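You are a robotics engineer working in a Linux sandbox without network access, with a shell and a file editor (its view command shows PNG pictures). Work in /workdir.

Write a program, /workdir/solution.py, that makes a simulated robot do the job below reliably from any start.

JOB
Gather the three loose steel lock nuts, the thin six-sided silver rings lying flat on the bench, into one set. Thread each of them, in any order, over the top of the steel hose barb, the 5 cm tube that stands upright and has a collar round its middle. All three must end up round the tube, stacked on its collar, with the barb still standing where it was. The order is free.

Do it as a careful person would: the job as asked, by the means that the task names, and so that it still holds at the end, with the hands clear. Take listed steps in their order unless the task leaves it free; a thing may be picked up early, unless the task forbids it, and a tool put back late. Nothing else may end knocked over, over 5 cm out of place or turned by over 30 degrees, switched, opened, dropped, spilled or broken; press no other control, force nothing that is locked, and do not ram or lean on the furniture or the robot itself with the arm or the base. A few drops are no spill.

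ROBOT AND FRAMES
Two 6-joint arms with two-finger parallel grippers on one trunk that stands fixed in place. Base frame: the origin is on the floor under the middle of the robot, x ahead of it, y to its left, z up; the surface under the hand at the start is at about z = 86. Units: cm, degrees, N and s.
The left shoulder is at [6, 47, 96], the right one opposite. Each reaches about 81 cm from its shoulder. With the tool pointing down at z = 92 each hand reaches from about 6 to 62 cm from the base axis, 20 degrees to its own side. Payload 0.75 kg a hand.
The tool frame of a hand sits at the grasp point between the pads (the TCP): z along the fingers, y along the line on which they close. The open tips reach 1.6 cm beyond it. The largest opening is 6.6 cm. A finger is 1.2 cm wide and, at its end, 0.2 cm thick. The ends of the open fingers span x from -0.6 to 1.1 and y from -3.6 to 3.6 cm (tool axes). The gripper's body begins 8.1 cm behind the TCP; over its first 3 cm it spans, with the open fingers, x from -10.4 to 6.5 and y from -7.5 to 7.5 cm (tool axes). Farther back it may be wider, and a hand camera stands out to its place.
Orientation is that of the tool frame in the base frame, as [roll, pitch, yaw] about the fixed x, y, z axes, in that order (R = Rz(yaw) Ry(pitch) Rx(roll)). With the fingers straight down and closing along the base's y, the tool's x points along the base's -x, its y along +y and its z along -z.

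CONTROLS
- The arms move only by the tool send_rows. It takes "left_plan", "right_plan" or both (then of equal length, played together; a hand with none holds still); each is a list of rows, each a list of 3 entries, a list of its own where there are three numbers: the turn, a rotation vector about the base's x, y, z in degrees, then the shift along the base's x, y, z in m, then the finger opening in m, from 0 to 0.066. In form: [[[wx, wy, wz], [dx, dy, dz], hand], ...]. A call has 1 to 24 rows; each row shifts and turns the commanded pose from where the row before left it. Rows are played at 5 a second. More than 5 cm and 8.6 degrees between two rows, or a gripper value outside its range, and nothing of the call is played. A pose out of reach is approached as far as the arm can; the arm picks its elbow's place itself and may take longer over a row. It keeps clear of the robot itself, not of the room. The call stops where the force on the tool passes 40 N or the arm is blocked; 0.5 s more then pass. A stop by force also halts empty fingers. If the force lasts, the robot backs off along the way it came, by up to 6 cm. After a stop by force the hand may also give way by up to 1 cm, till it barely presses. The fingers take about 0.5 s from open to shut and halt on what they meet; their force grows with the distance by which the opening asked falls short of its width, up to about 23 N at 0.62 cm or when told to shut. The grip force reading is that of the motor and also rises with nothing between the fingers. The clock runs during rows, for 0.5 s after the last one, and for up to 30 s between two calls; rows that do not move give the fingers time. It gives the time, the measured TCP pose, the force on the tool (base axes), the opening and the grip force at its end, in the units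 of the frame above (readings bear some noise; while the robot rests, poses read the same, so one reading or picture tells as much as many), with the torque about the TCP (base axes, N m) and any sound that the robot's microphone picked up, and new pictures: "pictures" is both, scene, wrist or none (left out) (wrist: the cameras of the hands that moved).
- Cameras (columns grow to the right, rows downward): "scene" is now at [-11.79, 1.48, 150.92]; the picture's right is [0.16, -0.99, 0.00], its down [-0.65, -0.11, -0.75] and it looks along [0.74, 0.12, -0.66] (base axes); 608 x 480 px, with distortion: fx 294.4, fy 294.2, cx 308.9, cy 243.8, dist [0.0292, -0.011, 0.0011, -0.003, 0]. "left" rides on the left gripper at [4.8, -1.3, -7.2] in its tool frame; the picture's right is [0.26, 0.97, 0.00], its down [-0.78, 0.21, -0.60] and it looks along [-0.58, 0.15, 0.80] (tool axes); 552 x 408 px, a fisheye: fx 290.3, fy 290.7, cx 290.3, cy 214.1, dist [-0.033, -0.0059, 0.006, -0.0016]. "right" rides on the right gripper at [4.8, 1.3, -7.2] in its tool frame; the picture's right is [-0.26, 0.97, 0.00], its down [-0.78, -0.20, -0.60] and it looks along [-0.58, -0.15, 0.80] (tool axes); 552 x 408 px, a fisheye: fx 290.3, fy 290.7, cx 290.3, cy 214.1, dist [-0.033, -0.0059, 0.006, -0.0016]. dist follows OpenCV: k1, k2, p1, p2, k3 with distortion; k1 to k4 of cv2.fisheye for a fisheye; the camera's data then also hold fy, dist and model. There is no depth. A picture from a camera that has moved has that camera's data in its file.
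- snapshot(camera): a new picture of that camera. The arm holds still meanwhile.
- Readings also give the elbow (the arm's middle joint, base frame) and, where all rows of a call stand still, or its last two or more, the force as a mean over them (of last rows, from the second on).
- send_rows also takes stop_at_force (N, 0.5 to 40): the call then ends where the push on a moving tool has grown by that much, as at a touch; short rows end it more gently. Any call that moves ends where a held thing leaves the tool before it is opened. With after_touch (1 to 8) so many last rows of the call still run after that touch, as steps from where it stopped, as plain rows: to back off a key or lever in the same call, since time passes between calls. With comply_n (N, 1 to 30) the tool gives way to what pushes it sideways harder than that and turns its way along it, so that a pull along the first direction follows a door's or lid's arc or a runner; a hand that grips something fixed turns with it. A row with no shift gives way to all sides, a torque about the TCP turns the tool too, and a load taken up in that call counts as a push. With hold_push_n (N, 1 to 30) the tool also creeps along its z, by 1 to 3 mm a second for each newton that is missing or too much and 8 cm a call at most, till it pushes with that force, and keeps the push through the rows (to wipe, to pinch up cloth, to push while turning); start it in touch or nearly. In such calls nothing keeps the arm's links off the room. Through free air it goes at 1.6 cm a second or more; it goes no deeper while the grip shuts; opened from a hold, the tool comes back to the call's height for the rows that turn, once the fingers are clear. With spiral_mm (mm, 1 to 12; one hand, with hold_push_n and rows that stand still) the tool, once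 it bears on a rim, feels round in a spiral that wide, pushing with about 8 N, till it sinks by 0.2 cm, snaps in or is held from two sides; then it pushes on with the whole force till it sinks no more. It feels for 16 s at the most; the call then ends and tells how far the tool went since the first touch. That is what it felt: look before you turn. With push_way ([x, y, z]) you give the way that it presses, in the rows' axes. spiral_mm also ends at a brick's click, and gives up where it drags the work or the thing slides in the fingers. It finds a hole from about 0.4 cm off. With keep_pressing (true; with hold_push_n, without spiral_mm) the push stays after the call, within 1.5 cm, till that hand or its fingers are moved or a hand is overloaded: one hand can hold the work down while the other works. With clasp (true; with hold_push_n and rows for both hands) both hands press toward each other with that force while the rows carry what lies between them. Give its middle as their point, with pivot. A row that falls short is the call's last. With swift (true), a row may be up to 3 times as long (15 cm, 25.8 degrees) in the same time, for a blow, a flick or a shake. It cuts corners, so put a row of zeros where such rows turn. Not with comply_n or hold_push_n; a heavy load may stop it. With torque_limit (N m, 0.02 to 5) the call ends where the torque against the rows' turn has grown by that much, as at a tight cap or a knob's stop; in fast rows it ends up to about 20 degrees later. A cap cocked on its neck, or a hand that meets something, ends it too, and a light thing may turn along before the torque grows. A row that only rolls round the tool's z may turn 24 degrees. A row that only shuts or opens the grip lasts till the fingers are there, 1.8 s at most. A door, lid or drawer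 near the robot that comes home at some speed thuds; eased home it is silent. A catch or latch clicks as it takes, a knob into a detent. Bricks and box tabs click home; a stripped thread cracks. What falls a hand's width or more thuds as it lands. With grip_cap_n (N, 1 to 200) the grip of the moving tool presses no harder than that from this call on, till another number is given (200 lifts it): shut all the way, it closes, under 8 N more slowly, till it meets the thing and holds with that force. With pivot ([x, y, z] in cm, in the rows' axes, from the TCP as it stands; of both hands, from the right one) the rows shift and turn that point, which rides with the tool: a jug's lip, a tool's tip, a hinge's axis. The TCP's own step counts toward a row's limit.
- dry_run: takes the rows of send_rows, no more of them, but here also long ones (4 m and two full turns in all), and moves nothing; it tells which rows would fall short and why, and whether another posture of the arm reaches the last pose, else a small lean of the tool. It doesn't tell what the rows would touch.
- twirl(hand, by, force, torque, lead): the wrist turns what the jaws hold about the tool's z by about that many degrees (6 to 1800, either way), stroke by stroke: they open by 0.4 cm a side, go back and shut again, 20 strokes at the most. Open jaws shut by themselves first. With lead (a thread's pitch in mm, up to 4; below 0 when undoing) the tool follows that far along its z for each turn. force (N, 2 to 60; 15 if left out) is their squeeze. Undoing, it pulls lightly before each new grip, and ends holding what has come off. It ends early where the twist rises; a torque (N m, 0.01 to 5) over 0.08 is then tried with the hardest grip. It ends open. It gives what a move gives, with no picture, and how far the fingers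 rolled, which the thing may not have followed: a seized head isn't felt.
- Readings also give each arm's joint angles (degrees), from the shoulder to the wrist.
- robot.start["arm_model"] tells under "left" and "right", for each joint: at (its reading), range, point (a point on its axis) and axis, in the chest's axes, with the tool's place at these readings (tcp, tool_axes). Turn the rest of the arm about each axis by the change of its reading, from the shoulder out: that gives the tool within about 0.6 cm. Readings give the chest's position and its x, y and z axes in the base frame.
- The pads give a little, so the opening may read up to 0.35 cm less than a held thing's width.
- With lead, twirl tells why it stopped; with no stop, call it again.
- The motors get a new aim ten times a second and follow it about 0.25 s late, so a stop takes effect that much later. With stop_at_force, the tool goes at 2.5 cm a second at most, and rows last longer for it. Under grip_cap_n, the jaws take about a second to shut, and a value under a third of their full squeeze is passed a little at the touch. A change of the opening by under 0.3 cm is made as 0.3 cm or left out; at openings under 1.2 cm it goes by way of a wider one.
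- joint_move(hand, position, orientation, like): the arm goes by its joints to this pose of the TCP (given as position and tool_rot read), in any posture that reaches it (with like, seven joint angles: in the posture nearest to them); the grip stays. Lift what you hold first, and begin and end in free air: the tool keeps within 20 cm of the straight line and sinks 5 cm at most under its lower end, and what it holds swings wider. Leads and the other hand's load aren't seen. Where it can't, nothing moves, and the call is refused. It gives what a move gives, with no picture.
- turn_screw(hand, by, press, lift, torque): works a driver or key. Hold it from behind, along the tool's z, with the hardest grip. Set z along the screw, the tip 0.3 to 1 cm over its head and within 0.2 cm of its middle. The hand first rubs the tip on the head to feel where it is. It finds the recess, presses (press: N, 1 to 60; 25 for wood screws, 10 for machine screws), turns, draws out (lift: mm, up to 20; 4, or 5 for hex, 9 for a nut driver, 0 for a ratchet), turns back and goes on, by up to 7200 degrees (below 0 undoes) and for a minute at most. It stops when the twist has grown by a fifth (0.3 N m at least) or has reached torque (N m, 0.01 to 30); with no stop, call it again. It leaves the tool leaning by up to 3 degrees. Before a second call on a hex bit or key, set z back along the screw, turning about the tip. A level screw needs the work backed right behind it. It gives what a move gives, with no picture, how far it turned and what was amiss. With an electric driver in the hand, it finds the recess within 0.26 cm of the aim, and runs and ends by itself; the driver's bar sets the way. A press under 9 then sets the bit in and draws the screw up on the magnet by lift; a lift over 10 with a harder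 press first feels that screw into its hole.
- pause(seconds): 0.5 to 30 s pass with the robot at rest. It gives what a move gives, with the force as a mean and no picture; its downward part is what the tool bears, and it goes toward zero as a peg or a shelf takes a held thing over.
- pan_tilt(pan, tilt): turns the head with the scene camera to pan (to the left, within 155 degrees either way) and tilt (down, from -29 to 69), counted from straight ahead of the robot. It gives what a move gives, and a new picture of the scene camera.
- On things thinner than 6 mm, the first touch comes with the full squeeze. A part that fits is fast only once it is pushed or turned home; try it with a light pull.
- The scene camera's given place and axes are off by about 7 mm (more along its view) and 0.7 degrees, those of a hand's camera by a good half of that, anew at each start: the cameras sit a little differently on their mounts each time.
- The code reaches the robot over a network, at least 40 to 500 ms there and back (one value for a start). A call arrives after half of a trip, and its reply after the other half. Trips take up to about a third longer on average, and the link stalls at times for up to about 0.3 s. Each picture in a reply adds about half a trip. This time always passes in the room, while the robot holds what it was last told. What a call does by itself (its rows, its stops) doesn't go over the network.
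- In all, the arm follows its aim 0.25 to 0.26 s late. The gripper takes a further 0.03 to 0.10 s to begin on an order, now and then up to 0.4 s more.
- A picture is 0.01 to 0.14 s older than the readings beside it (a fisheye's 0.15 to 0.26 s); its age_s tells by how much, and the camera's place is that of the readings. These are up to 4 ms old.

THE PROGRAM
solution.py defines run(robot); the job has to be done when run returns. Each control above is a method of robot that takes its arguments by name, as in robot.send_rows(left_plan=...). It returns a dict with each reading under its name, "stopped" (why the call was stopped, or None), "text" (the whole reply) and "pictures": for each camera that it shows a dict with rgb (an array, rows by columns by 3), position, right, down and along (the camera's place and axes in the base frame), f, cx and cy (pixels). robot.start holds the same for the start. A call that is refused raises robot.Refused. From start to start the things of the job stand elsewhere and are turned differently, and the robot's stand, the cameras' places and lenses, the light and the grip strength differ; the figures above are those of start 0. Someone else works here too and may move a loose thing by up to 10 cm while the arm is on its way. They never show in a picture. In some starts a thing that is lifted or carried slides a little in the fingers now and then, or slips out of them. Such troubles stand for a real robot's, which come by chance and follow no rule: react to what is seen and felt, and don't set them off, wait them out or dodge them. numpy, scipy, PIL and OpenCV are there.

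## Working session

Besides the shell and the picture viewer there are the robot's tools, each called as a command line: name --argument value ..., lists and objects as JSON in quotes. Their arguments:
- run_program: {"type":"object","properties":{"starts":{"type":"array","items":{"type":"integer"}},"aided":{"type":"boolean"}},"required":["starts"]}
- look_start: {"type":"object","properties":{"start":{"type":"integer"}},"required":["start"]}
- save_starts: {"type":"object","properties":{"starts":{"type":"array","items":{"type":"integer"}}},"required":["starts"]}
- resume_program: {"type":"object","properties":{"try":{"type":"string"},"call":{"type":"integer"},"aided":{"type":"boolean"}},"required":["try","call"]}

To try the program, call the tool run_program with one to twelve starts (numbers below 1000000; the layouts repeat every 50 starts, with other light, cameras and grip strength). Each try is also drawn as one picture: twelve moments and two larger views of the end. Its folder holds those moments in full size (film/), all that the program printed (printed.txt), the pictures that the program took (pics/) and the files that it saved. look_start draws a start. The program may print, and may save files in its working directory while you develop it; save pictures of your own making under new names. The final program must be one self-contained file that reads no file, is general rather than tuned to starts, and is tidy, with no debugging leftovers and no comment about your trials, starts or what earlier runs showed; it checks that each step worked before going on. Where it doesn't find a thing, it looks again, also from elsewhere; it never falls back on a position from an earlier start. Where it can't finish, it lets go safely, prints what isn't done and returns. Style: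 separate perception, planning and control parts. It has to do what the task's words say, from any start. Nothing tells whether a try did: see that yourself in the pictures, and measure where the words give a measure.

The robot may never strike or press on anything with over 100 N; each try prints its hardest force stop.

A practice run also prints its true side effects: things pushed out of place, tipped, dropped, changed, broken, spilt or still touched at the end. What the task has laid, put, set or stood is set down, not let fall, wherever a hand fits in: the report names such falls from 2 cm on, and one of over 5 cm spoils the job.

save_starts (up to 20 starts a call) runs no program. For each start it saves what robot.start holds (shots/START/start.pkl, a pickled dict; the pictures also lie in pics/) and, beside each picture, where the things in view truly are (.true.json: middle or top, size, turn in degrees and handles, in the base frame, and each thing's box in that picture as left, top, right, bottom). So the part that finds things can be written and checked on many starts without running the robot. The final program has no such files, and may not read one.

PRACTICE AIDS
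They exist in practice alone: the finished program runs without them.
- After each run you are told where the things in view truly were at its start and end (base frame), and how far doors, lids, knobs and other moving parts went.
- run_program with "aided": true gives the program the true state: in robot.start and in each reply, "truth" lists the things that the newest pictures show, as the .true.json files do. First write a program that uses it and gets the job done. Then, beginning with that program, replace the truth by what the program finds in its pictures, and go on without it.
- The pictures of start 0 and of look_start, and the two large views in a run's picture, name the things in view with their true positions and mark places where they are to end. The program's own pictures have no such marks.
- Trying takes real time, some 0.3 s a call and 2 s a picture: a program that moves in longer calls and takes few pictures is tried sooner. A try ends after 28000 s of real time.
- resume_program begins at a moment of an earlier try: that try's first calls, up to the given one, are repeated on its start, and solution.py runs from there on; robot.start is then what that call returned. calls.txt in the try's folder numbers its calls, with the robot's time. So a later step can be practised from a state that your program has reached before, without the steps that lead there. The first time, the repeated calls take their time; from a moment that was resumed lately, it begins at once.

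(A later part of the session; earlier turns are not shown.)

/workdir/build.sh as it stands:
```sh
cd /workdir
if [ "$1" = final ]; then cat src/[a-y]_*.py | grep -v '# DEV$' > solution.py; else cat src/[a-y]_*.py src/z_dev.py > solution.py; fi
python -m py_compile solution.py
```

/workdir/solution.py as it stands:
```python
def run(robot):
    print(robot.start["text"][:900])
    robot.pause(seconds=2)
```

```bash
cd /workdir && cat src/c_find.py src/d_plan.py
```

```text
def ring_response(plan, step, bright, dark, ranks):
    """By how much a level picture is brighter at some radii round each cell than at others.

    Twenty directions are ranked, weakest first, and those of the given ranks count.
    """
    def brightest(way, radii):
        return np.max([cv2.warpAffine(plan, np.c_[np.eye(2), -way[:2] * radius / step], plan.shape,
                                      borderValue=np.nan) for radius in radii], axis=0)

    rises = [brightest(way, bright) - brightest(way, dark) for way in compass(np.arange(20) * np.pi / 10)]
    return np.sort(np.nan_to_num(rises), axis=0)[ranks].mean(0)


def find_rings(view, image, centre, extent, pattern, least):
    """Places and scores of the rings on the level of centre within extent of it, best first."""
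    step = (view.pose.t[2] - centre[2]) / view.focal[0]
    cells = int((extent + 1.5) / step)
    response = ring_response(view.from_above(image, centre, cells, step), step, *pattern)
    size = 2 * int(1.2 / step) + 1
    tops = (response >= cv2.dilate(response, np.ones((size, size), np.uint8))) & (response > least)
    found = []
    for row, column in np.argwhere(tops[1:-1, 1:-1]) + 1:
        fine = summit(*response[row, column - 1:column + 2]), summit(*response[row - 1:row + 2, column])
        place = centre + spot((np.array([column, row]) + fine - cells) * step, 0)
        if apart(place, centre) < extent:
            found.append((place, float(response[row, column])))
    return sorted(found, key=lambda entry: -entry[1])


def find_bores(view, near, extent, least=0.5):
    """Dark round spots at the height of the barb's top."""
    pattern = [0.46, 0.55], [0.15], slice(0, 4)
    return find_rings(view, view.light, spot(near, BARB_TOP), extent, pattern, least)


def circle(centre, ahead, aside, angles):
    """Points and tangents of an ellipse; ahead and aside are its half axes."""
    cos, sin = np.cos(angles)[:, None], np.sin(angles)[:, None]
    return centre + cos * ahead + sin * aside, cos * aside - sin * ahead


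def fit_bore(view, near, extent):
    """The middle of the barb's top from the edge of its bore, or None if no bore shows there."""
    for top, _ in find_bores(view, near, extent, least=0.35):
        def outline(x):
            radius = BARB_BORE + x[2]
            return circle(top + spot(x, 0), radius * compass(0.0), radius * compass(np.pi / 2), AROUND)

        x, share = fit_outline(view, view.light, outline, (0.15, 0.15, 0.02), (3, 2, 1.5))
        note("bore", top, _, x, share)  # DEV
        if share > 0.65:
            return top + spot(x, 0)
    return None


def fit_hole(view, middle, ahead, aside):
    """The hole of a held nut over bare wood: its middle, its length along ahead, the fit's share."""
    inside = view.project(np.vstack([circle(middle, r * ahead, r * aside, AROUND)[0] for r in (0.1, 0.3)]))
    unlike = np.hypot(view.blueness - np.median(sample(view.blueness, inside)),
                      0.4 * (view.light - np.median(sample(view.light, inside))))

    def rim(shift, radius):
        points = circle(middle + shift * ahead, radius * ahead, radius * aside, AROUND)[0]
        return np.sqrt(sample(unlike, view.project(points))).mean()

    shift = max(np.arange(-0.6, 0.61, 0.03), key=lambda s: rim(s, 0.8) - rim(s, 0.6))

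    def centre(x):
        return middle + (shift + x[0]) * ahead + x[1] * aside

    def outline(x):
        radius = NUT_BORE + x[2]
        return circle(centre(x), (radius + x[3]) * ahead, radius * aside, AROUND)

    x, share = fit_outline(view, unlike, outline, (0.2, 0.04, 0.03, 0.1), (4, 2.5, 2))
    return centre(x), x[2], x[3], share


def hold_likeness(before, after, middle, ahead, aside):
    """How alike two views show the rim of a held nut that the first one has at this place."""
    rim = np.vstack([circle(middle, r * ahead, r * aside, AROUND)[0] for r in np.arange(0.74, 0.92, 0.03)])
    pixels = before.project(rim)
    return float(np.corrcoef([sample(view.light, pixels) for view in (before, after)])[0, 1])


@dataclass
class Nut:
    """A loose nut: the middle of its underside, the direction of a corner, how plainly each showed."""
    place: np.ndarray
    yaw: float
    score: float = 0.3
    corners: float = 0.1


def footprint(view, height):
    """The middle and radius of the part of a level that the camera sees steeply enough."""
    return view.pose.t, 0.85 * (view.pose.t[2] - height)


def in_work_zone(place):
    """Whether a place is on the low part of the bench, in front of the robot."""
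    return place[0] < 64 and abs(place[1]) < 47


def find_nuts(view, near, extent):
    """Thin steel rings on the bench.

    Steel is bluer than wood. In glare it is only brighter, and its bevelled corners are dark.
    """
    pattern, nuts = ([0.78, 0.88], [0.4, 1.3], slice(1, 9)), []
    for image, least, glare in ((view.blueness, 0.07, False), (view.light, 0.04, True)):
        for place, score in find_rings(view, image, spot(near, BENCH + 0.3), extent, pattern, least):
            middle, hole, ring, rim, outside = (view.round_about(image, place, radius)
                                                for radius in (0.2, 0.58, 0.85, 0.97, 1.3))
            thin = np.median(ring) - np.median(hole) > 0.4 * score
            on_wood = not glare or np.percentile(np.abs(middle - outside), 70) < 0.45
            if thin and on_wood and all(apart(place, nut.place) > 1.0 for nut in nuts):
                wave = np.mean(rim * np.exp(6j * AROUND)) * (-1 if glare else 1)
                nuts.append(Nut(spot(place, BENCH), np.angle(wave) / 6, score, abs(wave) / score))
    return nuts


def loose_nuts(view, barb):
    """The nuts on the bench in this view; rings that the barb covers are left out."""
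    barb = next((top for top, _ in find_bores(view, barb, 2.0)), barb)

    def gap(nut):
        pixel = view.project(nut.place + UP * 0.3)
        return min(apart(view.on_level(pixel, z), barb) for z in np.linspace(BENCH, BARB_TOP, 12))

    return [nut for nut in find_nuts(view, *footprint(view, BENCH)) if in_work_zone(nut.place) and gap(nut) > 1.0]


def barb_guesses(views):
    """Dark spots that may be the barb's top; those that many views show plainly come first."""
    found = [entry for view in views for entry in find_bores(view, *footprint(view, BARB_TOP))]

    def support(entry):
        return sum(score for place, score in found if apart(place, entry[0]) < 0.5)

    return [place for place, _ in sorted(found, key=support, reverse=True) if in_work_zone(place)]


class Bench:
    """What is known of the things: the barb's top, the loose nuts, and where nuts were tried for."""

    def __init__(self):
        self.barb = None
        self.nuts = []
        self.tried = []

    def add(self, nuts):
        """Take in the nuts of one view, in place of what other views showed thereabouts."""
        for nut in nuts:
            self.forget(nut.place, 3.0)
        self.nuts += nuts

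    def forget(self, place, radius=1.5):
        self.nuts = self.others(place, radius)

    def others(self, place, radius=1.5):
        return [nut for nut in self.nuts if apart(nut.place, place) > radius]

    def tries(self, nut):
        return sum(apart(place, nut.place) < 2.0 for place in self.tried)

    def promising(self):
        return [nut for nut in self.nuts if self.tries(nut) < 3]


# ------------------------------------------------------------------------------------ planning

LEAN, FAR_LEAN = 27 * DEG, 33 * DEG
LEAN_COSTS = {LEAN: 0.0, FAR_LEAN: 2.0, 13 * DEG: 8.0, 0.0: 9.0}
TIP = np.array([0.0, 0.0, TIP_END])
GRIP_OPEN = 3.3
TRAVEL_HEIGHT, SURVEY_HEIGHT = BARB_TOP + 3.2, BENCH + 13.0


@dataclass
class Stance:
    """The way that a hand faces, how far it leans back, and how far behind its middle it takes a nut."""
    heading: float
    lean: float = LEAN
    setback: float = 0.0

    @property
    def ahead(self):
        return compass(self.heading)

    @property
    def aside(self):
        return compass(self.heading + np.pi / 2)

    @property
    def forward(self):
        """The level way ahead in the tool frame."""
        return np.array([np.cos(self.lean), 0.0, np.sin(self.lean)])

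    @property
    def seat(self):
        """The middle of a well held nut's underside in the tool frame."""
        ahead = np.interp(self.lean, [0, LEAN], [0.49, 0.15]) + self.setback
        return TIP + (TIP_BACK, 0, 0) + ahead * self.forward

    def over(self, place, point=None):
        """The pose that has a point of the tool, or else its seat, at this place."""
        R = turn(UP * self.heading) @ turn([0, -self.lean, 0]) @ np.diag([1.0, -1.0, -1.0])
        return Pose(R, place - R @ (self.seat if point is None else point))


def hand_hull():
    """Points on the fingers, as far open as they are near things, and on the gripper's body."""
    depth, across, outward = np.meshgrid(np.arange(0, 9.7, 0.25), np.linspace(0, 1, 9), np.linspace(0, 1, 4))
    x = across * (TIP_FRONT + FRONT_SLOPE * depth) + (1 - across) * (TIP_BACK + BACK_SLOPE * depth)
    y = outward * (GRIP_OPEN / 2 + TIP_THICKNESS + OUTER_SLOPE * depth) + (1 - outward) * NUT_FLAT
    finger = np.stack([x, y, TIP_END - depth], -1).reshape(-1, 3)
    body = np.meshgrid(np.linspace(-10.4, 6.5, 20), np.linspace(-7.5, 7.5, 18), np.linspace(-8.1, -14.1, 7))
    return np.vstack([finger, finger * (1, -1, 1), np.stack(body, -1).reshape(-1, 3)])


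HULL = hand_hull()


def way_up(place, barb, height):
    """The point at this height on the way between a nut's place and the free air.

    Close to the barb the way slants, to get out from under the collar.
    """
    away = max(0.0, 2.8 / max(apart(place, barb), 1.0) - 1) * np.clip(height / 1.5, 0, 1)
    return place + spot(place - barb, 0) * away + UP * height


def clearance(stance, place, barb, nuts):
    """The least gap between the things and the hand on its way down to a place."""
    points = np.vstack([stance.over(way_up(place, barb, height)).place(HULL) for height in (0, 0.5, 1, 1.5, 2.2)])
    points = points[points[:, 2] < BARB_TOP + 0.8]
    girth = np.where(points[:, 2] < COLLAR_TOP - 0.8, BARB_LIP, COLLAR_RIM)
    gaps = [np.linalg.norm(points[:, :2] - barb[:2], axis=1) - girth]
    low = points[points[:, 2] < BENCH + NUT_HEIGHT + 0.8]
    gaps += [np.linalg.norm(low[:, :2] - nut.place[:2], axis=1) - NUT_CORNER for nut in nuts]
    return np.concatenate(gaps).min()


def within_reach(chain, pose):
    """The pose, drawn toward the shoulder as far as it needs to be."""
    while chain.slack(pose) < 1.0:
        pose = pose.shifted(-0.25 * compass(chain.bearing(pose.place(chain.wrist))))
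    return pose


def best_stance(arm, place, stances, barb=None, nuts=()):
    """The merit and the stance that suits best at a place; the stance is None if none will do."""
    best = -np.inf, None
    for stance in stances:
        pose = stance.over(place)
        joints, slack = arm.chain.posture(pose), arm.chain.slack(pose)
        if joints is None or slack < 1.0:
            continue
        gap = np.inf if barb is None else clearance(stance, place, barb, nuts)
        merit = (min(slack, 7.0) + 10 * min(gap, 1.0) + 1.5 * min(gap, 3.0)
                 - LEAN_COSTS[stance.lean] - 7 * stance.setback - 0.4 * abs(joints[5] - arm.joints[5]))
        if gap > 0.15 and merit > best[0]:
            best = merit, stance
    return best


def outward(arm, place):
    """A stance that reaches far, with the hand's roll on the side where it is now."""
    return Stance(arm.chain.bearing(place) + np.copysign(25 * DEG, arm.chain.sense * arm.joints[5]))


def plan_grip(arm, nut, bench):
    stances = [Stance(nut.yaw + k * 60 * DEG, lean, setback)
               for k in range(6) for lean in LEAN_COSTS for setback in (0.0, 0.3) if lean >= LEAN or not setback]
    return best_stance(arm, nut.place, stances, bench.barb, bench.others(nut.place))


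def swung(arm, grip, place, swings):
    """Stances that keep a held nut level, facing so many degrees off the arm's way to a place."""
    return [replace(grip, heading=arm.chain.bearing(place) + swing * DEG) for swing in swings]


def plan_threading(arm, grip, barb):
    """The stance in which this arm threads the nut that it holds, or None."""
    if grip.lean < LEAN:
        return None
    return best_stance(arm, barb + UP, swung(arm, grip, barb, (-25, -15, 15, 25)))[1]


def choose_threaders(arms, barb):
    """The arms that reach the barb with ease, or else the one that reaches it best."""
    slacks = {arm: arm.chain.slack(outward(arm, barb).over(barb + UP)) for arm in arms}
    return [arm for arm in arms if slacks[arm] >= min(3.5, max(slacks.values()))]


def choose_nut(arm, bench):
    """A plain nut that has seldom been tried for, on this arm's side."""
    return max(bench.nuts, key=lambda nut: min(nut.score, 0.1) - 0.03 * bench.tries(nut)
               - 0.0002 * apart(nut.place, arm.chain.shoulder))


def choose_arm(arms, active, nut, bench):
    """The arm to pick this nut up: one that can thread it too, if there is a good grip for it."""
    threaders = choose_threaders(arms, bench.barb)

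    def merit(arm):
        grip = max(plan_grip(arm, nut, bench)[0], -apart(nut.place, arm.chain.shoulder))
        return grip + 4.0 * (arm in threaders) + (arm is active)

    return max(arms, key=merit)


def plan_rest(arm, grip, arms, bench):
    """A free place, and the stance there, where this arm can leave a nut for a threading arm."""
    threaders = choose_threaders(arms, bench.barb)

    def cost(place):
        reach = max(apart(place, arm.chain.shoulder),
                    min(apart(place, other.chain.shoulder) for other in threaders))
        return max(reach, 54.0) + 0.05 * apart(place, arm.pose.t)

    for place in sorted((spot((x, y), BENCH) for x in range(26, 40, 2) for y in range(-24, 25, 2)), key=cost):
        if apart(place, bench.barb) > 8 and all(apart(place, nut.place) > 6 for nut in bench.nuts):
            stances = swung(arm, grip, place, (-60, -30, 30, 60))
            stance = best_stance(arm, place, stances, bench.barb, bench.nuts)[1]
            if stance and clearance(stance, place, bench.barb, bench.nuts) > 2.5:
                return place, stance
    raise Trouble("there is no free place to set the nut down")


def can_look_from(arm, place):
    pose = outward(arm, place).over(place)
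    near = within_reach(arm.chain, pose)
    return apart(near.t, pose.t) < 8 and arm.chain.posture(near) is not None


def barb_stations(arm, top):
    """Two places from which the camera sees the barb's top beyond the fingers."""
    stance = outward(arm, top)
    return [spot(top - 4 * stance.ahead + side * stance.aside, TRAVEL_HEIGHT) for side in (-3, 3)]


def survey_stations(side):
    """Where an arm looks first; the short steps at the outset serve its calibration."""
    return [spot((x, y * SIDES[side]), SURVEY_HEIGHT)
            for x, y in [(35, 22), (35, 17), (30, 17), (23, 21), (23, 5), (35, 4), (47, 5), (47, 21)]]


def search_stations(near, attempt):
    """Places to look from for a missing thing: round where it was, then all over the bench."""
    ring = near + 7 * compass(np.arange(4) * np.pi / 2 + attempt)
    x0, y0 = [(0, 0), (5, 6), (2, 3)][attempt % 3]
    grid = [np.array([x + x0, y + y0]) for x in (21, 31, 41, 51) for y in range(-42, 43, 12)]
    grid.sort(key=lambda place: apart(place, near) + 10 * (place[1] * near[1] < 0))
    return [spot((max(place[0], 21), place[1]), SURVEY_HEIGHT - 2 * (attempt % 2))
            for place in [near, *ring, *grid]]
```

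```bash
cd /workdir && cat src/e_arm.py src/f_scout.py
```

```text
# ------------------------------------------------------------------------------------- control

class Arm:
    """One arm with its hand and camera. Goals are true poses; play and friction are made up for."""

    # How far a joint rests short of its command after going down and after going up in angle,
    # and how much of a miss is learnt for the way that it went and for the other way.
    LAG = np.array([[-0.16, -2.2, -0.57, -0.2, -0.25, -0.2], [0.16, -0.3, -0.27, 0.1, 0.05, 0.1]]) * DEG
    GAINS = np.array([[0.6, 0.7, 0.4, 0.4, 0.4, 0.4], [0.2, 0.0, 0.35, 0.35, 0.35, 0.35]])
    ROWS = 24

    def __init__(self, robot, side):
        self.robot, self.side = robot, side
        self.chain = Chain(robot.start, side)
        self.eye = Eye(self.chain)
        self.lag = self.LAG.copy()
        self._read(robot.start)
        self.command = self.joints
        self.opening = min(self.width, WIDE_OPEN)

    @property
    def pose(self):
        return self.chain.pose(self.joints + self.eye.offsets)

    @property
    def holding(self):
        """Whether the fingers have been shut and stand as far apart as a nut's flats."""
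        return self.opening < NUT_FLAT and -0.35 < self.width - 2 * NUT_FLAT < 0.07

    def _read(self, reply):
        angles = np.radians(reply[self.side + "_joint angles"])[Chain.JOINTS]
        joints = self.chain.solve(tool_reading(reply, self.side), angles)
        self.joints = angles if joints is None else joints
        self.width = reply[self.side + "_width"]
        self.reply = reply

    def rise_to(self, height):
        """Go straight up by an absolute command, which also tells what the arm now aims at."""
        pose = self.chain.pose(self.joints)
        pose = pose.shifted(UP * max(0.0, height - pose.t[2]))
        self.command = self.chain.solve(pose, self.joints)
        angles = Rotation.from_matrix(pose.R).as_euler("xyz", degrees=True)
        self._read(self.robot.joint_move(hand=self.side, position=pose.t.tolist(),
                                         orientation=angles.tolist()))

    def _play(self, path, openings=None, look=False):
        """Send one row for each of these joint commands."""
        poses = [self.chain.pose(joints) for joints in [self.command, *path]]
        openings = [self.opening] * len(path) if openings is None else openings
        rows = [[(turn_vector(b.R @ a.R.T) / DEG).tolist(), ((b.t - a.t) / 100).tolist(), float(opening / 100)]
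                for a, b, opening in zip(poses, poses[1:], openings)]
        for first in range(0, len(rows), self.ROWS):
            pictures = "wrist" if look and first + self.ROWS >= len(rows) else "none"
            plan = {self.side + "_plan": rows[first:first + self.ROWS]}
            self._read(self.robot.send_rows(pictures=pictures, **plan))
            if self.reply["stopped"]:
                self.command = self.joints
                raise Trouble(f"the {self.side} arm was stopped: {self.reply['stopped']}")
            self.command = path[:first + self.ROWS][-1]

    def _level_path(self, begin, end, count):
        """Joint commands from one posture to another that keep the fingertips on an even slope."""
        heights = np.linspace(*(self.chain.pose(joints).place(TIP)[2] for joints in (begin, end)), count)
        path = []
        for joints, height in zip(np.linspace(begin, end, count), heights):
            pose = self.chain.pose(joints)
            lifted = self.chain.solve(pose.shifted(UP * (height - pose.place(TIP)[2])), joints)
            path.append(joints if lifted is None else lifted)
        return path

    def move(self, goal, pace=3.0, free=True):
        """Go to the pose at pace cm a row. Only moves in free air teach the joints' lag."""
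        target = self.chain.posture(goal, 0.0)
        if target is None:
            raise Trouble(f"the {self.side} arm cannot reach {goal.t.round(1)}")
        target = target - self.eye.offsets
        moving = np.abs(target - self.joints) > 0.04 * DEG
        way, each = (target > self.joints).astype(int), np.arange(6)
        begin = np.where(moving, self.joints + self.lag[way, each], self.command)
        end = np.where(moving, target + self.lag[way, each], self.command)
        probes = [self.chain.pose(joints) for joints in np.linspace(begin, end, 9)]
        count = 8 * max(max(np.linalg.norm(b.t - a.t) / pace,
                            np.linalg.norm(turn_vector(b.R @ a.R.T)) / (7.0 * DEG))
                        for a, b in zip(probes, probes[1:]))
        self._play([*self._level_path(begin, end, int(count) + 2), end])
        if free:
            miss = moving * np.clip(target - self.joints, -DEG, DEG)
            self.lag[way, each] += self.GAINS[0] * miss
            self.lag[1 - way, each] += self.GAINS[1] * miss
        note("move", self, (target - self.joints) / DEG, goal)  # DEV

    def rise(self, pace=1.0):
        """Go up until the hand is clear of everything on the bench."""
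        lacking = TRAVEL_HEIGHT - self.pose.place(TIP)[2]
        if lacking > 1.0:
            self.move(within_reach(self.chain, self.pose.shifted(UP * lacking)), pace)

    def travel(self, goal):
        """Cross to the pose, or to above it where it lies low."""
        self.rise()
        self.move(within_reach(self.chain, goal.shifted(UP * max(0.0, TRAVEL_HEIGHT - goal.place(TIP)[2]))))

    def park(self):
        place = np.array([27.0, 36.0 * SIDES[self.side], BENCH + 16])
        self.travel(outward(self, place).over(place))

    def settle(self, goal, point, tolerance, pace=1.0):
        """Bring a point of the tool over its place in the goal, to within the tolerance."""
        aim = goal
        for _ in range(7):
            self.move(aim, pace)
            miss = self.pose.place(point) - goal.place(point)
            if abs(miss[2]) < 0.3 and np.hypot(*miss[:2]) < tolerance:
                return True
            aim = goal.shifted(UP * np.clip(miss[2], -0.15, 0.15))
        return False

    def ease(self):
        """Aim at where the arm is, so that it no longer presses on what it touches."""
        self._play([self.joints + self.lag.mean(0)] * 2)

    def set_fingers(self, opening, pace=WIDE_OPEN):
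        steps = np.linspace(self.width, opening, int(abs(opening - self.width) / pace) + 2)[1:]
        self.opening = opening
        self._play([self.command] * (len(steps) + 1), [*steps, opening])

    def look(self):
        self._play([self.command], look=True)
        picture = self.reply["pictures"][self.side]
        if self.eye.mount is None:
            self.eye.mount, share = find_mount(picture, tool_reading(self.reply, self.side), self.width)
            note("mount", share)  # DEV
        view = self.eye.see(picture, self.joints)
        note("look", self, view)  # DEV
        return view


class Team:
    """Both arms. Only one of them works over the bench at a time; the other waits at its side."""

    def __init__(self, robot):
        self.arms = [Arm(robot, side) for side in SIDES]

    def get_ready(self):
        for arm in self.arms:
            arm.rise_to(BENCH + 20)
        for arm in self.arms:
            arm.park()

    def use(self, arm):
        if arm is not self.arm:
            self.arm.park()
            self.arm = arm
        return arm

    def use_for(self, place):
        """Change arms if the other one is much better placed, unless this one holds a nut."""
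        nearest = min(self.arms, key=lambda arm: apart(place, arm.chain.shoulder))
        keep = self.arm.holding or apart(place, self.arm.chain.shoulder) < 66
        return self.use(self.arm if keep else nearest)


class Scout:
    """Carries the hands' cameras over the bench and notes what they show."""

    SEARCHES, NEAR = 3, 8.0

    def __init__(self, team, bench):
        self.team, self.bench = team, bench
        self.missed_at = np.array([35.0, 0.0, BENCH])
        self.vain_searches = 0

    def look_from(self, place):
        arm = self.team.arm
        if not arm.holding and arm.opening < WIDE_OPEN:
            arm.set_fingers(WIDE_OPEN)
        arm.travel(outward(arm, place).over(place))
        return arm.look()

    def survey(self):
        views = []
        for arm in self.team.arms:
            self.team.use(arm)
            own = [self.look_from(place) for place in survey_stations(arm.side)]
            for view in own:
                arm.eye.place_anew(view)
            views += own
        self.locate_barb(barb_guesses(views))
        for view in views:
            self.bench.add(loose_nuts(view, self.bench.barb))
        note("map", self.bench.barb, [(n.place[:2].round(1).tolist(), round(n.score, 2), round(float(n.corners), 3)) for n in self.bench.nuts])  # DEV

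    def search(self, near, attempt):
        """Give views of the whole bench one by one, the nearest to a place first."""
        for place in search_stations(near, attempt):
            arm = self.team.use_for(place)
            if can_look_from(arm, place):
                yield self.look_from(place)

    def confirm_barb(self, guess):
        """Look at a dark spot from two sides: only the barb's top stays at its place."""
        arm = self.team.use_for(guess)
        places = [place for place in barb_stations(arm, guess) if can_look_from(arm, place)]
        views, top = [], guess
        for place, extent in zip(places, (3.0, 0.35)):
            views.append(self.look_from(place))
            top = fit_bore(views[-1], top, extent)
            if top is None:
                return False
        if len(views) < 2:
            return False
        self.bench.barb = top
        for view in views:
            self.bench.add(loose_nuts(view, top))
        return True

    def locate_barb(self, guesses):
        """Try these places for the barb, and then what a search turns up."""
        near = self.missed_at if self.bench.barb is None else self.bench.barb
        further = (guess for attempt in range(2) for view in self.search(near, attempt)
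                   for guess in barb_guesses([view])[:2])
        refuted = []
        for guess in itertools.chain(guesses[:8], further):
            if sum(apart(guess, place) < 1.5 for place in refuted) < 2:
                note("guess", guess)  # DEV
                if self.confirm_barb(guess):
                    return
                refuted.append(guess)
        raise Stuck("the barb is not to be seen standing")

    def sight_barb(self, view, radius):
        """The barb's top in this view. If it is not where it was, it is searched for."""
        top = fit_bore(view, self.bench.barb, radius)
        if top is None:
            self.locate_barb([self.bench.barb, *barb_guesses([view])])
            raise Trouble("the barb did not show where it was expected")
        self.bench.barb = top
        return top

    def mind_barb(self, view, place):
        """Make sure of the barb if it stands, or seems to, near a place where the hand will go down."""
        spots = [top for top, _ in find_bores(view, place, self.NEAR, least=0.7)]
        if spots or apart(self.bench.barb, place) < self.NEAR:
            self.locate_barb([self.bench.barb, *spots])

    def search_nut(self):
        """Look round until a nut is known that has not been tried for again and again."""
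        while not self.bench.promising():
            if self.vain_searches == self.SEARCHES:
                raise Stuck("no further nut is to be seen")
            for view in self.search(self.missed_at, self.vain_searches):
                self.bench.add(loose_nuts(view, self.bench.barb))
                if self.bench.promising():
                    return
            self.vain_searches += 1
            self.bench.tried.clear()

    def sight_nut(self, view, place, radius):
        """The nut that should lie at this place; what else the view shows is noted too."""
        for top, _ in find_bores(view, self.bench.barb, 0.8)[:1]:
            self.bench.barb = top
        seen = loose_nuts(view, self.bench.barb)
        note("seen", [(n.place[:2].round(2).tolist(), round(n.score, 2), round(float(n.corners), 3), round(n.yaw / DEG)) for n in seen])  # DEV
        self.bench.forget(place)
        self.bench.add([nut for nut in seen if nut.corners > 0.02 or apart(nut.place, place) > radius])
        near = [nut for nut in seen if nut.corners > 0.02 and apart(nut.place, place) <= radius]
        if not near:
            self.missed_at = place
            raise Trouble("no nut lies where one was expected")
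        return min(near, key=lambda nut: apart(nut.place, place))

    def strays(self):
        """Loose nuts beside the barb, such as one that fell off its top."""
        return [nut for nut in self.bench.promising() if apart(nut.place, self.bench.barb) < self.NEAR]
```

```bash
cd /workdir && cat src/g_job.py src/z_dev.py; cat dig.sh; cat dev.py
```

```text
class Job:
    """The steps of the job. Each checks its outcome and raises Trouble if that is not as meant."""

    TRIES = 36

    def __init__(self, robot):
        self.setbacks = Trouble, robot.Refused
        self.team, self.bench = Team(robot), Bench()
        self.scout = Scout(self.team, self.bench)
        self.grip = None
        self.threaded = self.tries = 0

    def run(self):
        try:
            self.persist(self.team.get_ready, 3)
            self.persist(self.scout.survey, 3)
            self.persist(self.gather, self.TRIES)
            print("All three nuts are on the barb.")
        except Stuck as reason:
            print(f"Not done: {reason}. {self.threaded} of {NUT_COUNT} nuts were threaded.")
        try:
            self.persist(self.withdraw, 3)
        except Stuck as reason:
            print(f"The hand is not back at its side: {reason}.")

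    def persist(self, step, tries):
        for _ in range(tries):
            try:
                return step()
            except self.setbacks as setback:
                print(f"Trying again: {setback}.")
        raise Stuck("too much went wrong")

    def gather(self):
        """Take each nut to the barb, or first to a place from which it can be taken there."""
        self.free_hand()
        while self.threaded < NUT_COUNT or self.scout.strays():
            self.tries += 1
            if self.tries > self.TRIES:
                raise Stuck("too many tries have failed")
            self.scout.search_nut()
            nut = choose_nut(self.team.arm, self.bench)
            self.bench.tried.append(nut.place)
            arm = choose_arm(self.team.arms, self.team.arm, nut, self.bench)
            self.pick(arm, self.inspect(arm, nut))
            stance = plan_threading(arm, self.grip, self.bench.barb)
            if stance and arm in choose_threaders(self.team.arms, self.bench.barb):
                self.thread(arm, stance)
            self.free_hand()

    def withdraw(self):
        self.free_hand()
        self.team.arm.park()

    def inspect(self, arm, nut):
        """See from above where the nut now lies and what stands near it."""
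        self.team.use(arm).set_fingers(WIDE_OPEN)
        stance = plan_grip(arm, nut, self.bench)[1] or outward(arm, nut.place)
        arm.travel(stance.over(way_up(nut.place, self.bench.barb, 3.5)))
        view = arm.look()
        nut = self.scout.sight_nut(view, nut.place, 3.0)
        self.scout.mind_barb(view, nut.place)
        return nut

    def approach(self, arm, nut):
        """Come down over the nut, steering by pictures. Gives its place and the stance."""
        for _ in range(2):
            stance = plan_grip(arm, nut, self.bench)[1]
            if stance is None:
                raise Trouble("there is no room to grip the nut")
            note("grip", arm.side, nut.place, stance.heading / DEG, stance.lean / DEG, stance.setback, arm.chain.slack(stance.over(nut.place)), clearance(stance, nut.place, self.bench.barb, []))  # DEV
            arm.travel(stance.over(way_up(nut.place, self.bench.barb, 3.5)))
            for height in (3.5, 1.2):
                arm.move(within_reach(arm.chain, stance.over(way_up(nut.place, self.bench.barb, height))), 1.0)
                nut = self.scout.sight_nut(arm.look(), nut.place, 0.8)
                twist = wrap(nut.yaw - stance.heading, 60 * DEG)
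                if abs(twist) > 10 * DEG:
                    break
                stance.heading += 0.6 * twist
            else:
                return nut.place, stance
        raise Trouble("the nut's corners are not to be made out")

    def pick(self, arm, nut):
        self.team.use(arm).set_fingers(GRIP_OPEN)
        place, stance = self.approach(arm, nut)
        arm.settle(stance.over(way_up(place, self.bench.barb, 0.8)), stance.seat, 0.08)
        arm.move(stance.over(place - UP * 0.2), 0.2, free=False)
        arm.ease()
        arm.set_fingers(NUT_FLAT, 0.45)
        arm.set_fingers(0.0, 0.45)
        if not arm.holding:
            raise Trouble("the fingers did not close on the nut's flats")
        self.grip = stance
        self.bench.forget(place)
        arm.move(within_reach(arm.chain, stance.over(way_up(place, self.bench.barb, 1.8))), 0.5, free=False)
        self.check_hold(arm)

    @staticmethod
    def check_hold(arm):
        if not arm.holding:
            raise Trouble("the nut slipped out of the fingers")

    def measure_hold(self, arm, view, stance):
        """The middle of the held nut's underside in the tool frame."""
        self.check_hold(arm)
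        expected = arm.pose.place(stance.seat) + UP * NUT_HEIGHT / 2
        middle, wider, longer, share = fit_hole(view, expected, stance.ahead, stance.aside)
        hole = arm.pose.local(middle - UP * NUT_HEIGHT / 2)
        note("hold", (hole - stance.seat) @ stance.forward, hole[1], wider, longer, share)  # DEV
        if share < 0.55 or longer < -0.14:
            raise Trouble("the nut does not lie level in the fingers")
        return hole

    def thread(self, arm, stance):
        arm.travel(stance.over(self.bench.barb - 4 * stance.ahead))
        top = self.scout.sight_barb(arm.look(), 3.0)
        for least in (0.85, 0.75, 0.65, 0.55):
            arm.move(stance.over(top - 2.7 * stance.ahead + UP * 1.3), 1.0)
            before = arm.look()
            top, hole = self.scout.sight_barb(before, 0.8), self.measure_hold(arm, before, stance)
            rim = arm.pose.place(hole) + UP * NUT_HEIGHT, stance.ahead, stance.aside
            arm.settle(stance.over(top + UP * 0.9, hole), hole, 0.1)
            above = arm.look()
            note("likeness", hold_likeness(before, above, *rim), find_bores(above, top, 0.4))  # DEV
            in_line = hold_likeness(before, above, *rim) > least and find_bores(above, top, 0.4, least=0.3)
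            if in_line and self.enter(arm, stance, top, hole):
                return self.seat(arm, stance, top, hole)
        raise Trouble("the nut does not go over the barb")

    def enter(self, arm, stance, top, hole):
        """Lower the nut over the barb's top. True if the top then shows inside the nut, above it."""
        if arm.settle(stance.over(top + UP * 0.4, hole), hole, 0.08, 0.3):
            for depth in (0.2, 0.8):
                arm.move(stance.over(top - UP * depth, hole), 0.2, free=False)
            view, nut = arm.look(), arm.pose.place(hole)
            self.check_hold(arm)
            note("enter", nut - top, [(p - nut, s) for p, s in find_bores(view, nut, 0.9, 0.2)])  # DEV
            if nut[2] < top[2] - 0.45 and find_bores(view, nut, 0.45, least=0.3):
                return True
        arm.move(stance.over(top + UP * 1.3, hole), 0.4)
        return False

    def seat(self, arm, stance, top, hole):
        """Lead the nut down the tube, leave it on the stack, and see that the barb stands as before."""
        stack = spot(top, COLLAR_TOP + min(self.threaded, NUT_COUNT - 1) * NUT_HEIGHT)
        self.grip = None
        self.threaded += 1
        arm.move(stance.over(stack + UP * 0.55, hole), 0.15, free=False)
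        arm.look()  # DEV
        arm.set_fingers(GRIP_OPEN, 0.45)
        arm.move(stance.over(top + UP * 1.3, hole), 0.6)
        self.scout.locate_barb([top])

    def free_hand(self):
        """Set down what the hand still holds, open it and lift it."""
        arm = self.team.arm
        if self.grip and arm.holding:
            self.put_down(arm)
        elif self.grip:
            self.bench.add([Nut(spot(arm.pose.place(TIP), BENCH), self.grip.heading)])
        self.grip = None
        if arm.opening < GRIP_OPEN:
            arm.set_fingers(GRIP_OPEN, 0.45)
        arm.rise()

    def put_down(self, arm):
        place, stance = plan_rest(arm, self.grip, self.team.arms, self.bench)
        arm.travel(stance.over(place))
        arm.move(stance.over(place + UP * 2.5), 1.5)
        arm.move(stance.over(place + UP * 0.8), 0.5)
        arm.move(stance.over(place - UP * 0.1), 0.2, free=False)
        arm.ease()
        self.check_hold(arm)
        self.grip = None
        self.bench.add([Nut(place, stance.heading)])
        arm.set_fingers(GRIP_OPEN, 0.45)
        arm.move(stance.over(place + UP * 2.5), 0.6, free=False)
        self.scout.sight_nut(arm.look(), place, 1.5)


def run(robot):
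    Job(robot).run()
import pickle as _pickle, sys as _sys, os as _os
np.set_printoptions(precision=2, suppress=True, linewidth=220)
_LOG = []
_NOTES = open("notes.txt", "w")
_print = print
def _write(*a):
    _print(*a, file=_NOTES, flush=True)
def print(*a):
    _write(*a); _print(*a)
def note(kind, *a):
    who = _sys._getframe(2).f_code.co_name
    if kind == "move":
        arm, err, goal = a
        p = arm.pose; tip = np.array([0, 0, TIP_END])
        _write(f"{arm.reply['t']:6.1f} {arm.side[0]} {who:10.10s} tip", p.place(tip), "miss", p.place(tip) - goal.place(tip), "q", err, f"w {arm.width:.2f}", arm.reply[arm.side + "_ft_force"])
    elif kind == "look":
        arm, v = a
        pic = arm.reply["pictures"][arm.side]; n = getattr(arm.eye, "note", None); arm.eye.note = None
        truth = [t for t in arm.reply.get("truth") or [] if t["name"] in ("steel lock nut", "steel hose barb")]
        _LOG.append(dict(who=who, side=arm.side, t=arm.reply["t"], R=v.pose.R, p=v.pose.t, width=arm.width, truth=truth, joints=arm.joints, offsets=arm.eye.offsets,
                         mount=(arm.eye.mount.R, arm.eye.mount.t), pic={k: x for k, x in pic.items() if k != "rgb"}, png=cv2.imencode(".png", pic["rgb"])[1]))
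        _write(f"{arm.reply['t']:6.1f} {arm.side[0]} LOOK {len(_LOG) - 1} {who} off", arm.eye.offsets / DEG, n and (n[:2], round(n[2], 2)), n[3][6:] if n else "", f"w {arm.width:.2f}",
              [(t["name"][-3:], *t["centre"], t["tilt"]) for t in truth if apart(t["centre"], arm.pose.t) < 4])
    else:
        _write("      ", kind, *a)
_run = run
def run(robot):
    try:
        _run(robot)
    finally:
        _pickle.dump(_LOG, open("log.pkl", "wb"))
for d in "$@"; do echo "=== $d"; grep -v "^ *[0-9.]* [rl] [a-z_]* *tip\|LOOK\| seen \|^       bore " $d/notes.txt | sed 's/np.float64//g; s/array//g' | python -c "
import sys,re
for l in sys.stdin: print(re.sub(r'(\d\.\d\d)\d+',r'\1',l.rstrip())[:${W:-330}])"; done
import pickle, glob, json, time, sys
exec(''.join(open(f).read() for f in sorted(glob.glob('/workdir/src/[a-y]_*.py'))))
np.set_printoptions(precision=2,suppress=True,linewidth=220)
def loadpic(path):
    p=json.load(open(path.replace('.png','.json'))); p['rgb']=cv2.imread(path)[...,::-1].copy(); return p
def ppose(p): return Pose(squared_up([p[k] for k in('right','down','along')]),np.array(p['position']))
def grid(A,n,out):
    A=list(A)
    while len(A)%n: A.append(A[0]*0)
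    cv2.imwrite(out,np.vstack([np.hstack(A[k:k+n]) for k in range(0,len(A),n)]))
def tile(v,p,half,cells,txt=''):
    im=v.from_above(v.rgb,p,cells,half/cells,0)[...,::-1].clip(0,255).astype(np.uint8).copy()
    for k,l in enumerate(txt.split('\n')): cv2.putText(im,l,(0,10+11*k),0,.35,(0,255,255))
    return im
def load(run):
    d=run if '/' in str(run) else glob.glob(f'/workdir/runs/{int(run):03d}_*')[0]; L=pickle.load(open(d+'/log.pkl','rb'))
    for k,e in enumerate(L): e['run']=d.rstrip('/').split('/')[-1].replace('_start','/')+f':{k}'
    return L
def view(e):
    return View(dict(e['pic'],rgb=cv2.imdecode(e['png'],1)),Pose(e['R'],e['p']))
def toolof(e): return Pose(e['R'],e['p'])@Pose(*e['mount']).inverse()
def zoom(v,p,r=50,s=2,txt=''):
    u=v.project(p); M=np.float32([[s,0,-(u[0]-r)*s+(s-1)/2],[0,s,-(u[1]-r)*s+(s-1)/2]])
    im=cv2.warpAffine(v.rgb[...,::-1].astype(np.uint8),M,(int(2*r*s),int(2*r*s)),flags=cv2.INTER_CUBIC)
    for k,l in enumerate(txt.split('\n')): cv2.putText(im,l,(0,10+11*k),0,.38,(0,255,255))
    return im
def note(*a): pass
```

resume_program --try "014_start75" --call 110 --aided true

```text
start 75: the program ran to its end; ended at 231 s after 1 calls; force stops 0; side effects: lock nut was dropped, not set down; picture: runs/015_start75/film.png
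truly, at the start (base frame, cm): steel hose barb middle [43.6, 17.4, 88.6], turned -5.0 degrees; steel lock nut middle [36.7, -0.3, 86.2], turned -36.0 degrees; steel lock nut middle [27.3, 9.4, 86.2], turned -52.0 degrees; green tray for passed parts middle [57.5, -22.5, 87.1], turned -90.0 degrees; brass nozzle middle [59.8, -19.1, 87.1], turned 164.0 degrees; blue plastic cradle middle [59.4, 3.4, 86.4], turned -113.0 degrees; parts scale tare button middle [53.9, 36.0, 87.9], slid to -0.0 (shut 0.0, open 0.2); brass nozzle middle [59.8, -22.4, 87.1], turned -42.0 degrees; threaded brass nipple middle [62.1, 2.3, 86.9], turned 178.0 degrees; brass nozzle middle [59.7, -24.9, 87.1], turned 90.0 degrees; white plastic roller middle [62.4, 5.3, 86.5], turned -68.0 degrees; brass nozzle middle [65.6, 1.6, 86.7], turned -171.0 degrees; nickel pipe union middle [63.8, 9.6, 86.7], turned 173.0 degrees; brass fork contact middle [62.5, 11.8, 86.6], turned -166.0 degrees; slotted brass collet middle [69.5, 1.4, 86.6], turned -93.0 degrees; parts scale middle [62.5, 41.5, 86.9], turned -90.0 degrees
truly, at the end (base frame, cm): steel lock nut middle [42.8, 19.2, 86.2], turned -62.0 degrees; steel hose barb middle [43.6, 17.4, 88.6], turned -5.0 degrees; steel lock nut middle [36.7, -0.3, 86.2], turned -36.0 degrees; steel lock nut middle [43.5, 17.3, 88.6], turned -72.0 degrees; parts scale tare button middle [53.9, 36.0, 87.9], slid to -0.0 (shut 0.0, open 0.2); brass fork contact middle [62.5, 11.8, 86.6], turned -166.0 degrees; nickel pipe union middle [63.8, 9.6, 86.7], turned 173.0 degrees; blue plastic cradle middle [59.4, 3.4, 86.4], turned -113.0 degrees; white plastic roller middle [62.4, 5.3, 86.5], turned -68.0 degrees; threaded brass nipple middle [62.1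, 2.3, 86.9], turned 178.0 degrees; parts scale middle [62.5, 41.5, 86.9], turned -90.0 degrees; knurled brass screw middle [68.5, 10.8, 86.5], turned -168.0 degrees; steel cam spindle middle [69.5, 7.3, 87.5], turned 35.0 degrees; slotted brass collet middle [69.5, 1.4, 86.6], turned -93.0 degrees; brass clamp plate middle [73.8, 8.7, 86.2], turned -116.0 degrees; grey counting tray middle [76.0, 27.5, 86.9], turned -90.0 degrees
truly, parts that move: parts scale tare button slides from 0 (shut) to 2 (open) mm: -0 at the start, -0 to -0 on the way, -0 at the end; vice jaw slides from 0 (shut) to 80 (open) mm: 0 at the start, 0 to 0 on the way, 0 at the end; lid of the ink pad turns from 0 (shut) to 180 (open) degrees: 180 at the start, 180 to 180 on the way, 180 at the end
t: 228.1
left_position: [41.37, 21.3, 95.96]
left_tool_rot: [-178.4, -26.5, -65.0]
left_ft_force: [-2.9, 1.8, -1.7]
left_wrist_torque: [-0.14, -0.09, 0.07]
left_width: 0.0
left_finger_force: 23.6
left_joint angles: [29.9, 4.3, 0.0, 108.5, 19.0, 45.7, 134.4]
left_elbow: [13.09, 42.9, 125.52]
right_position: [26.93, -35.84, 104.8]
right_tool_rot: [175.9, -31.8, 57.9]
right_ft_force: [0.2, -0.3, 0.0]
right_wrist_torque: [-0.03, -0.01, -0.01]
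right_width: 6.59
right_finger_force: 0.1
right_joint angles: [12.2, -41.7, 0.0, 132.9, 21.2, 64.2, 130.3]
right_elbow: [-9.18, -50.3, 122.4]
left joints allow a turn about the tool's z of: [310.0, -40.0]
chest position: [0.01, -0.0, 96.01]
chest axes: [[1.0, 0.0, 0.0], [0.0, 1.0, 0.0], [0.0, 0.0, 1.0]]
head pan, tilt: [2.6, 51.4]
stopped in row 10 (left hand): the held thing left the tool; the commanded pose is now the measured one
```

resume_program --try "014_start75" --call 174 --aided true

```text
start 75: the program ran to its end; ended at 342 s after 1 calls; force stops 0; side effects: lock nut was dropped, not set down; picture: runs/016_start75/film.png
truly, at the start (base frame, cm): steel hose barb middle [43.6, 17.4, 88.6], turned -5.0 degrees; steel lock nut middle [36.7, -0.3, 86.2], turned -36.0 degrees; steel lock nut middle [27.3, 9.4, 86.2], turned -52.0 degrees; green tray for passed parts middle [57.5, -22.5, 87.1], turned -90.0 degrees; brass nozzle middle [59.8, -19.1, 87.1], turned 164.0 degrees; blue plastic cradle middle [59.4, 3.4, 86.4], turned -113.0 degrees; parts scale tare button middle [53.9, 36.0, 87.9], slid to -0.0 (shut 0.0, open 0.2); brass nozzle middle [59.8, -22.4, 87.1], turned -42.0 degrees; threaded brass nipple middle [62.1, 2.3, 86.9], turned 178.0 degrees; brass nozzle middle [59.7, -24.9, 87.1], turned 90.0 degrees; white plastic roller middle [62.4, 5.3, 86.5], turned -68.0 degrees; brass nozzle middle [65.6, 1.6, 86.7], turned -171.0 degrees; nickel pipe union middle [63.8, 9.6, 86.7], turned 173.0 degrees; brass fork contact middle [62.5, 11.8, 86.6], turned -166.0 degrees; slotted brass collet middle [69.5, 1.4, 86.6], turned -93.0 degrees; parts scale middle [62.5, 41.5, 86.9], turned -90.0 degrees
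truly, at the end (base frame, cm): steel lock nut middle [41.8, 20.6, 86.2], turned -63.0 degrees; steel hose barb middle [43.6, 17.3, 88.6], turned -4.0 degrees; steel lock nut middle [36.7, -0.3, 86.2], turned -36.0 degrees; steel lock nut middle [43.6, 17.3, 88.6], turned -70.0 degrees; parts scale tare button middle [53.9, 36.0, 87.9], slid to -0.0 (shut 0.0, open 0.2); bronze bush middle [58.3, 6.0, 86.5], turned -90.0 degrees; brass fork contact middle [62.5, 11.8, 86.6], turned -166.0 degrees; white flanged bearing middle [60.9, 7.9, 86.4], turned -90.0 degrees; nickel pipe union middle [63.8, 9.6, 86.7], turned 173.0 degrees; blue plastic cradle middle [59.4, 3.4, 86.4], turned -113.0 degrees; white plastic roller middle [62.4, 5.3, 86.5], turned -68.0 degrees; threaded brass nipple middle [62.1, 2.3, 86.9], turned 178.0 degrees; parts scale middle [62.5, 41.5, 86.9], turned -90.0 degrees; threaded nickel sleeve middle [65.3, 5.2, 86.7], turned -174.0 degrees; knurled brass screw middle [68.5, 10.8, 86.5], turned -168.0 degrees; steel cam spindle middle [69.5, 7.3, 87.5], turned 35.0 degrees
truly, parts that move: parts scale tare button slides from 0 (shut) to 2 (open) mm: -0 at the start, -0 to -0 on the way, -0 at the end
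t: 338.8
left_position: [41.1, 21.46, 96.98]
left_tool_rot: [-177.3, -27.4, -65.5]
left_ft_force: [6.4, -4.6, -3.5]
left_wrist_torque: [-0.14, -0.11, 0.06]
left_width: 0.0
left_finger_force: 25.4
left_joint angles: [30.0, 2.5, 0.0, 109.1, 18.7, 45.6, 134.6]
left_elbow: [12.29, 43.4, 125.72]
right_position: [26.93, -35.84, 104.8]
right_tool_rot: [175.9, -31.8, 57.8]
right_ft_force: [0.1, -0.3, 0.0]
right_wrist_torque: [-0.03, -0.01, -0.02]
right_width: 6.59
right_finger_force: 0.1
right_joint angles: [12.2, -41.7, 0.0, 132.9, 21.2, 64.2, 130.3]
right_elbow: [-9.18, -50.3, 122.3]
left joints allow a turn about the tool's z of: [310.0, -40.0]
chest position: [0.01, -0.0, 96.01]
chest axes: [[1.0, 0.0, 0.0], [0.0, 1.0, 0.0], [0.0, 0.0, 1.0]]
head pan, tilt: [2.6, 51.4]
```

```bash
cd /workdir && sh build.sh && grep -n "Trying" runs/014_start75/notes.txt | head; n=$(grep -n "Trying" runs/014_start75/notes.txt | head -1 | cut -d: -f1); sed -n "$((n-14)),$((n+6))p" runs/014_start75/notes.txt | cut -c1-260; sed -n 105,113p runs/014_start75/calls.txt | cut -c1-400
```

```text
54:Trying again: no nut lies where one was expected.
119:Trying again: the left arm was stopped: stopped in row 10 (left hand): the held thing left the tool; the commanded pose is now the measured one.
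189:Trying again: the left arm was stopped: stopped in row 9 (left hand): the held thing left the tool; the commanded pose is now the measured one.
193:Trying again: no nut lies where one was expected.
  76.9 l LOOK 16 look_from off [-0.   -0.16 -0.01  1.83 -0.   -0.37] ((126, 121), 0.13) [ 0.    0.01  0.01 -0.02  0.   -0.  ] w 6.59 []
       bore [43.31 16.76 91.1 ] 2.132173776626587 [ 0.    0.02 -0.04] 1.0
  78.9 l travel     tip [44.18 21.9  94.43] miss [-0.11  0.21  0.06] q [ 0.17  0.32 -0.25  0.09 -0.24  0.03] w 6.59 [-11.9, 5.0, -3.0]
  79.8 l LOOK 17 look_from off [-0.   -0.14 -0.02  1.83  0.01 -0.37] ((166, 159), 0.12) [-0.01  0.01  0.01 -0.    0.01  0.01] w 6.59 []
       bore [43.4  16.71 91.1 ] 1.4227795600891113 [-0.11  0.04 -0.03] 1.0
       map [43.29 16.74 91.1 ] [([27.0, 8.9], 0.19, 0.048), ([36.2, -0.9], 0.12, 0.138), ([49.8, 13.1], 0.25, 0.068)]
 105.3 l travel     tip [26.81  8.73 94.1 ] miss [-0.14 -0.14 -0.2 ] q [-0.16 -0.33  0.19 -0.17  0.    0.15] w 6.59 [-6.4, 17.9, -2.9]
 106.1 l LOOK 18 inspect off [-0.   -0.17  0.07  1.91  0.01 -0.61] ((70, 65), 0.22) [-0.01  0.03  0.    0.03 -0.04 -0.02] w 6.59 [('nut', 27.3, 9.4, 86.2, 0)]
       seen [([26.84, 9.0], 0.45, 0.091, 6)]
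       grip left [26.84  9.   86.  ] 65.59258285557733 27.0 0.0 9.870340112540902 15.57221545357345
 109.8 l travel     tip [26.85  8.94 94.26] miss [ 0.02 -0.04 -0.04] q [ 0.1  -0.01  0.03 -0.21  0.15  0.25] w 3.31 [-6.5, 17.0, -2.9]
 111.9 l approach   tip [26.81  9.   89.65] miss [-0.03  0.02  0.08] q [-0.03  0.21 -0.17 -0.    0.09 -0.32] w 3.31 [0.9, -2.7, 5.6]
 112.8 l LOOK 19 approach off [-0.   -0.17  0.06  1.91  0.02 -0.61] ((80, 70), 0.13) [ 0.01 -0.01 -0.   -0.04  0.01 -0.02] w 3.31 []
       seen [([27.37, 3.96], 0.43, 0.093, 7)]
Trying again: no nut lies where one was expected.
 115.9 l rise       tip [26.7   9.   93.97] miss [-0.1  -0.01 -0.33] q [-0.12 -0.22 -0.32 -0.02  0.29 -0.15] w 3.31 [1.1, 0.5, -7.6]
 120.4 l travel     tip [27.3   3.89 94.28] miss [-0.04 -0.07 -0.02] q [-0.07 -0.1   0.13 -0.01 -0.04 -0.31] w 6.59 [5.9, -17.6, 0.6]
 121.3 l LOOK 20 inspect off [-0.   -0.17  0.05  1.9   0.04 -0.6 ] ((39, 36), 0.12) [ 0.01 -0.01  0.01  0.03  0.06  0.02] w 6.59 [('nut', 28.0, 4.3, 86.2, 0)]
       seen [([27.46, 3.9], 0.4, 0.101, 7), ([36.11, -0.81], 0.32, 0.09, 23)]
       grip left [27.46  3.9  86.  ] 7.384998046706282 27.0 0.0 13.776208156482554 17.999948394760395
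 124.9 l travel     tip [27.3   3.91 94.23] miss [-0.13  0.01 -0.07] q [-0.17 -0.15  0.09  0.   -0.3   0.14] w 3.31 [-3.9, 14.0, -2.4]
105 216.4 s send_rows
106 218.5 s send_rows
107 220.2 s send_rows
108 222.1 s send_rows
109 224.8 s send_rows
110 228.1 s send_rows
111 230.9 s send_rows
112 232.3 s send_rows
113 234.0 s send_rows
```

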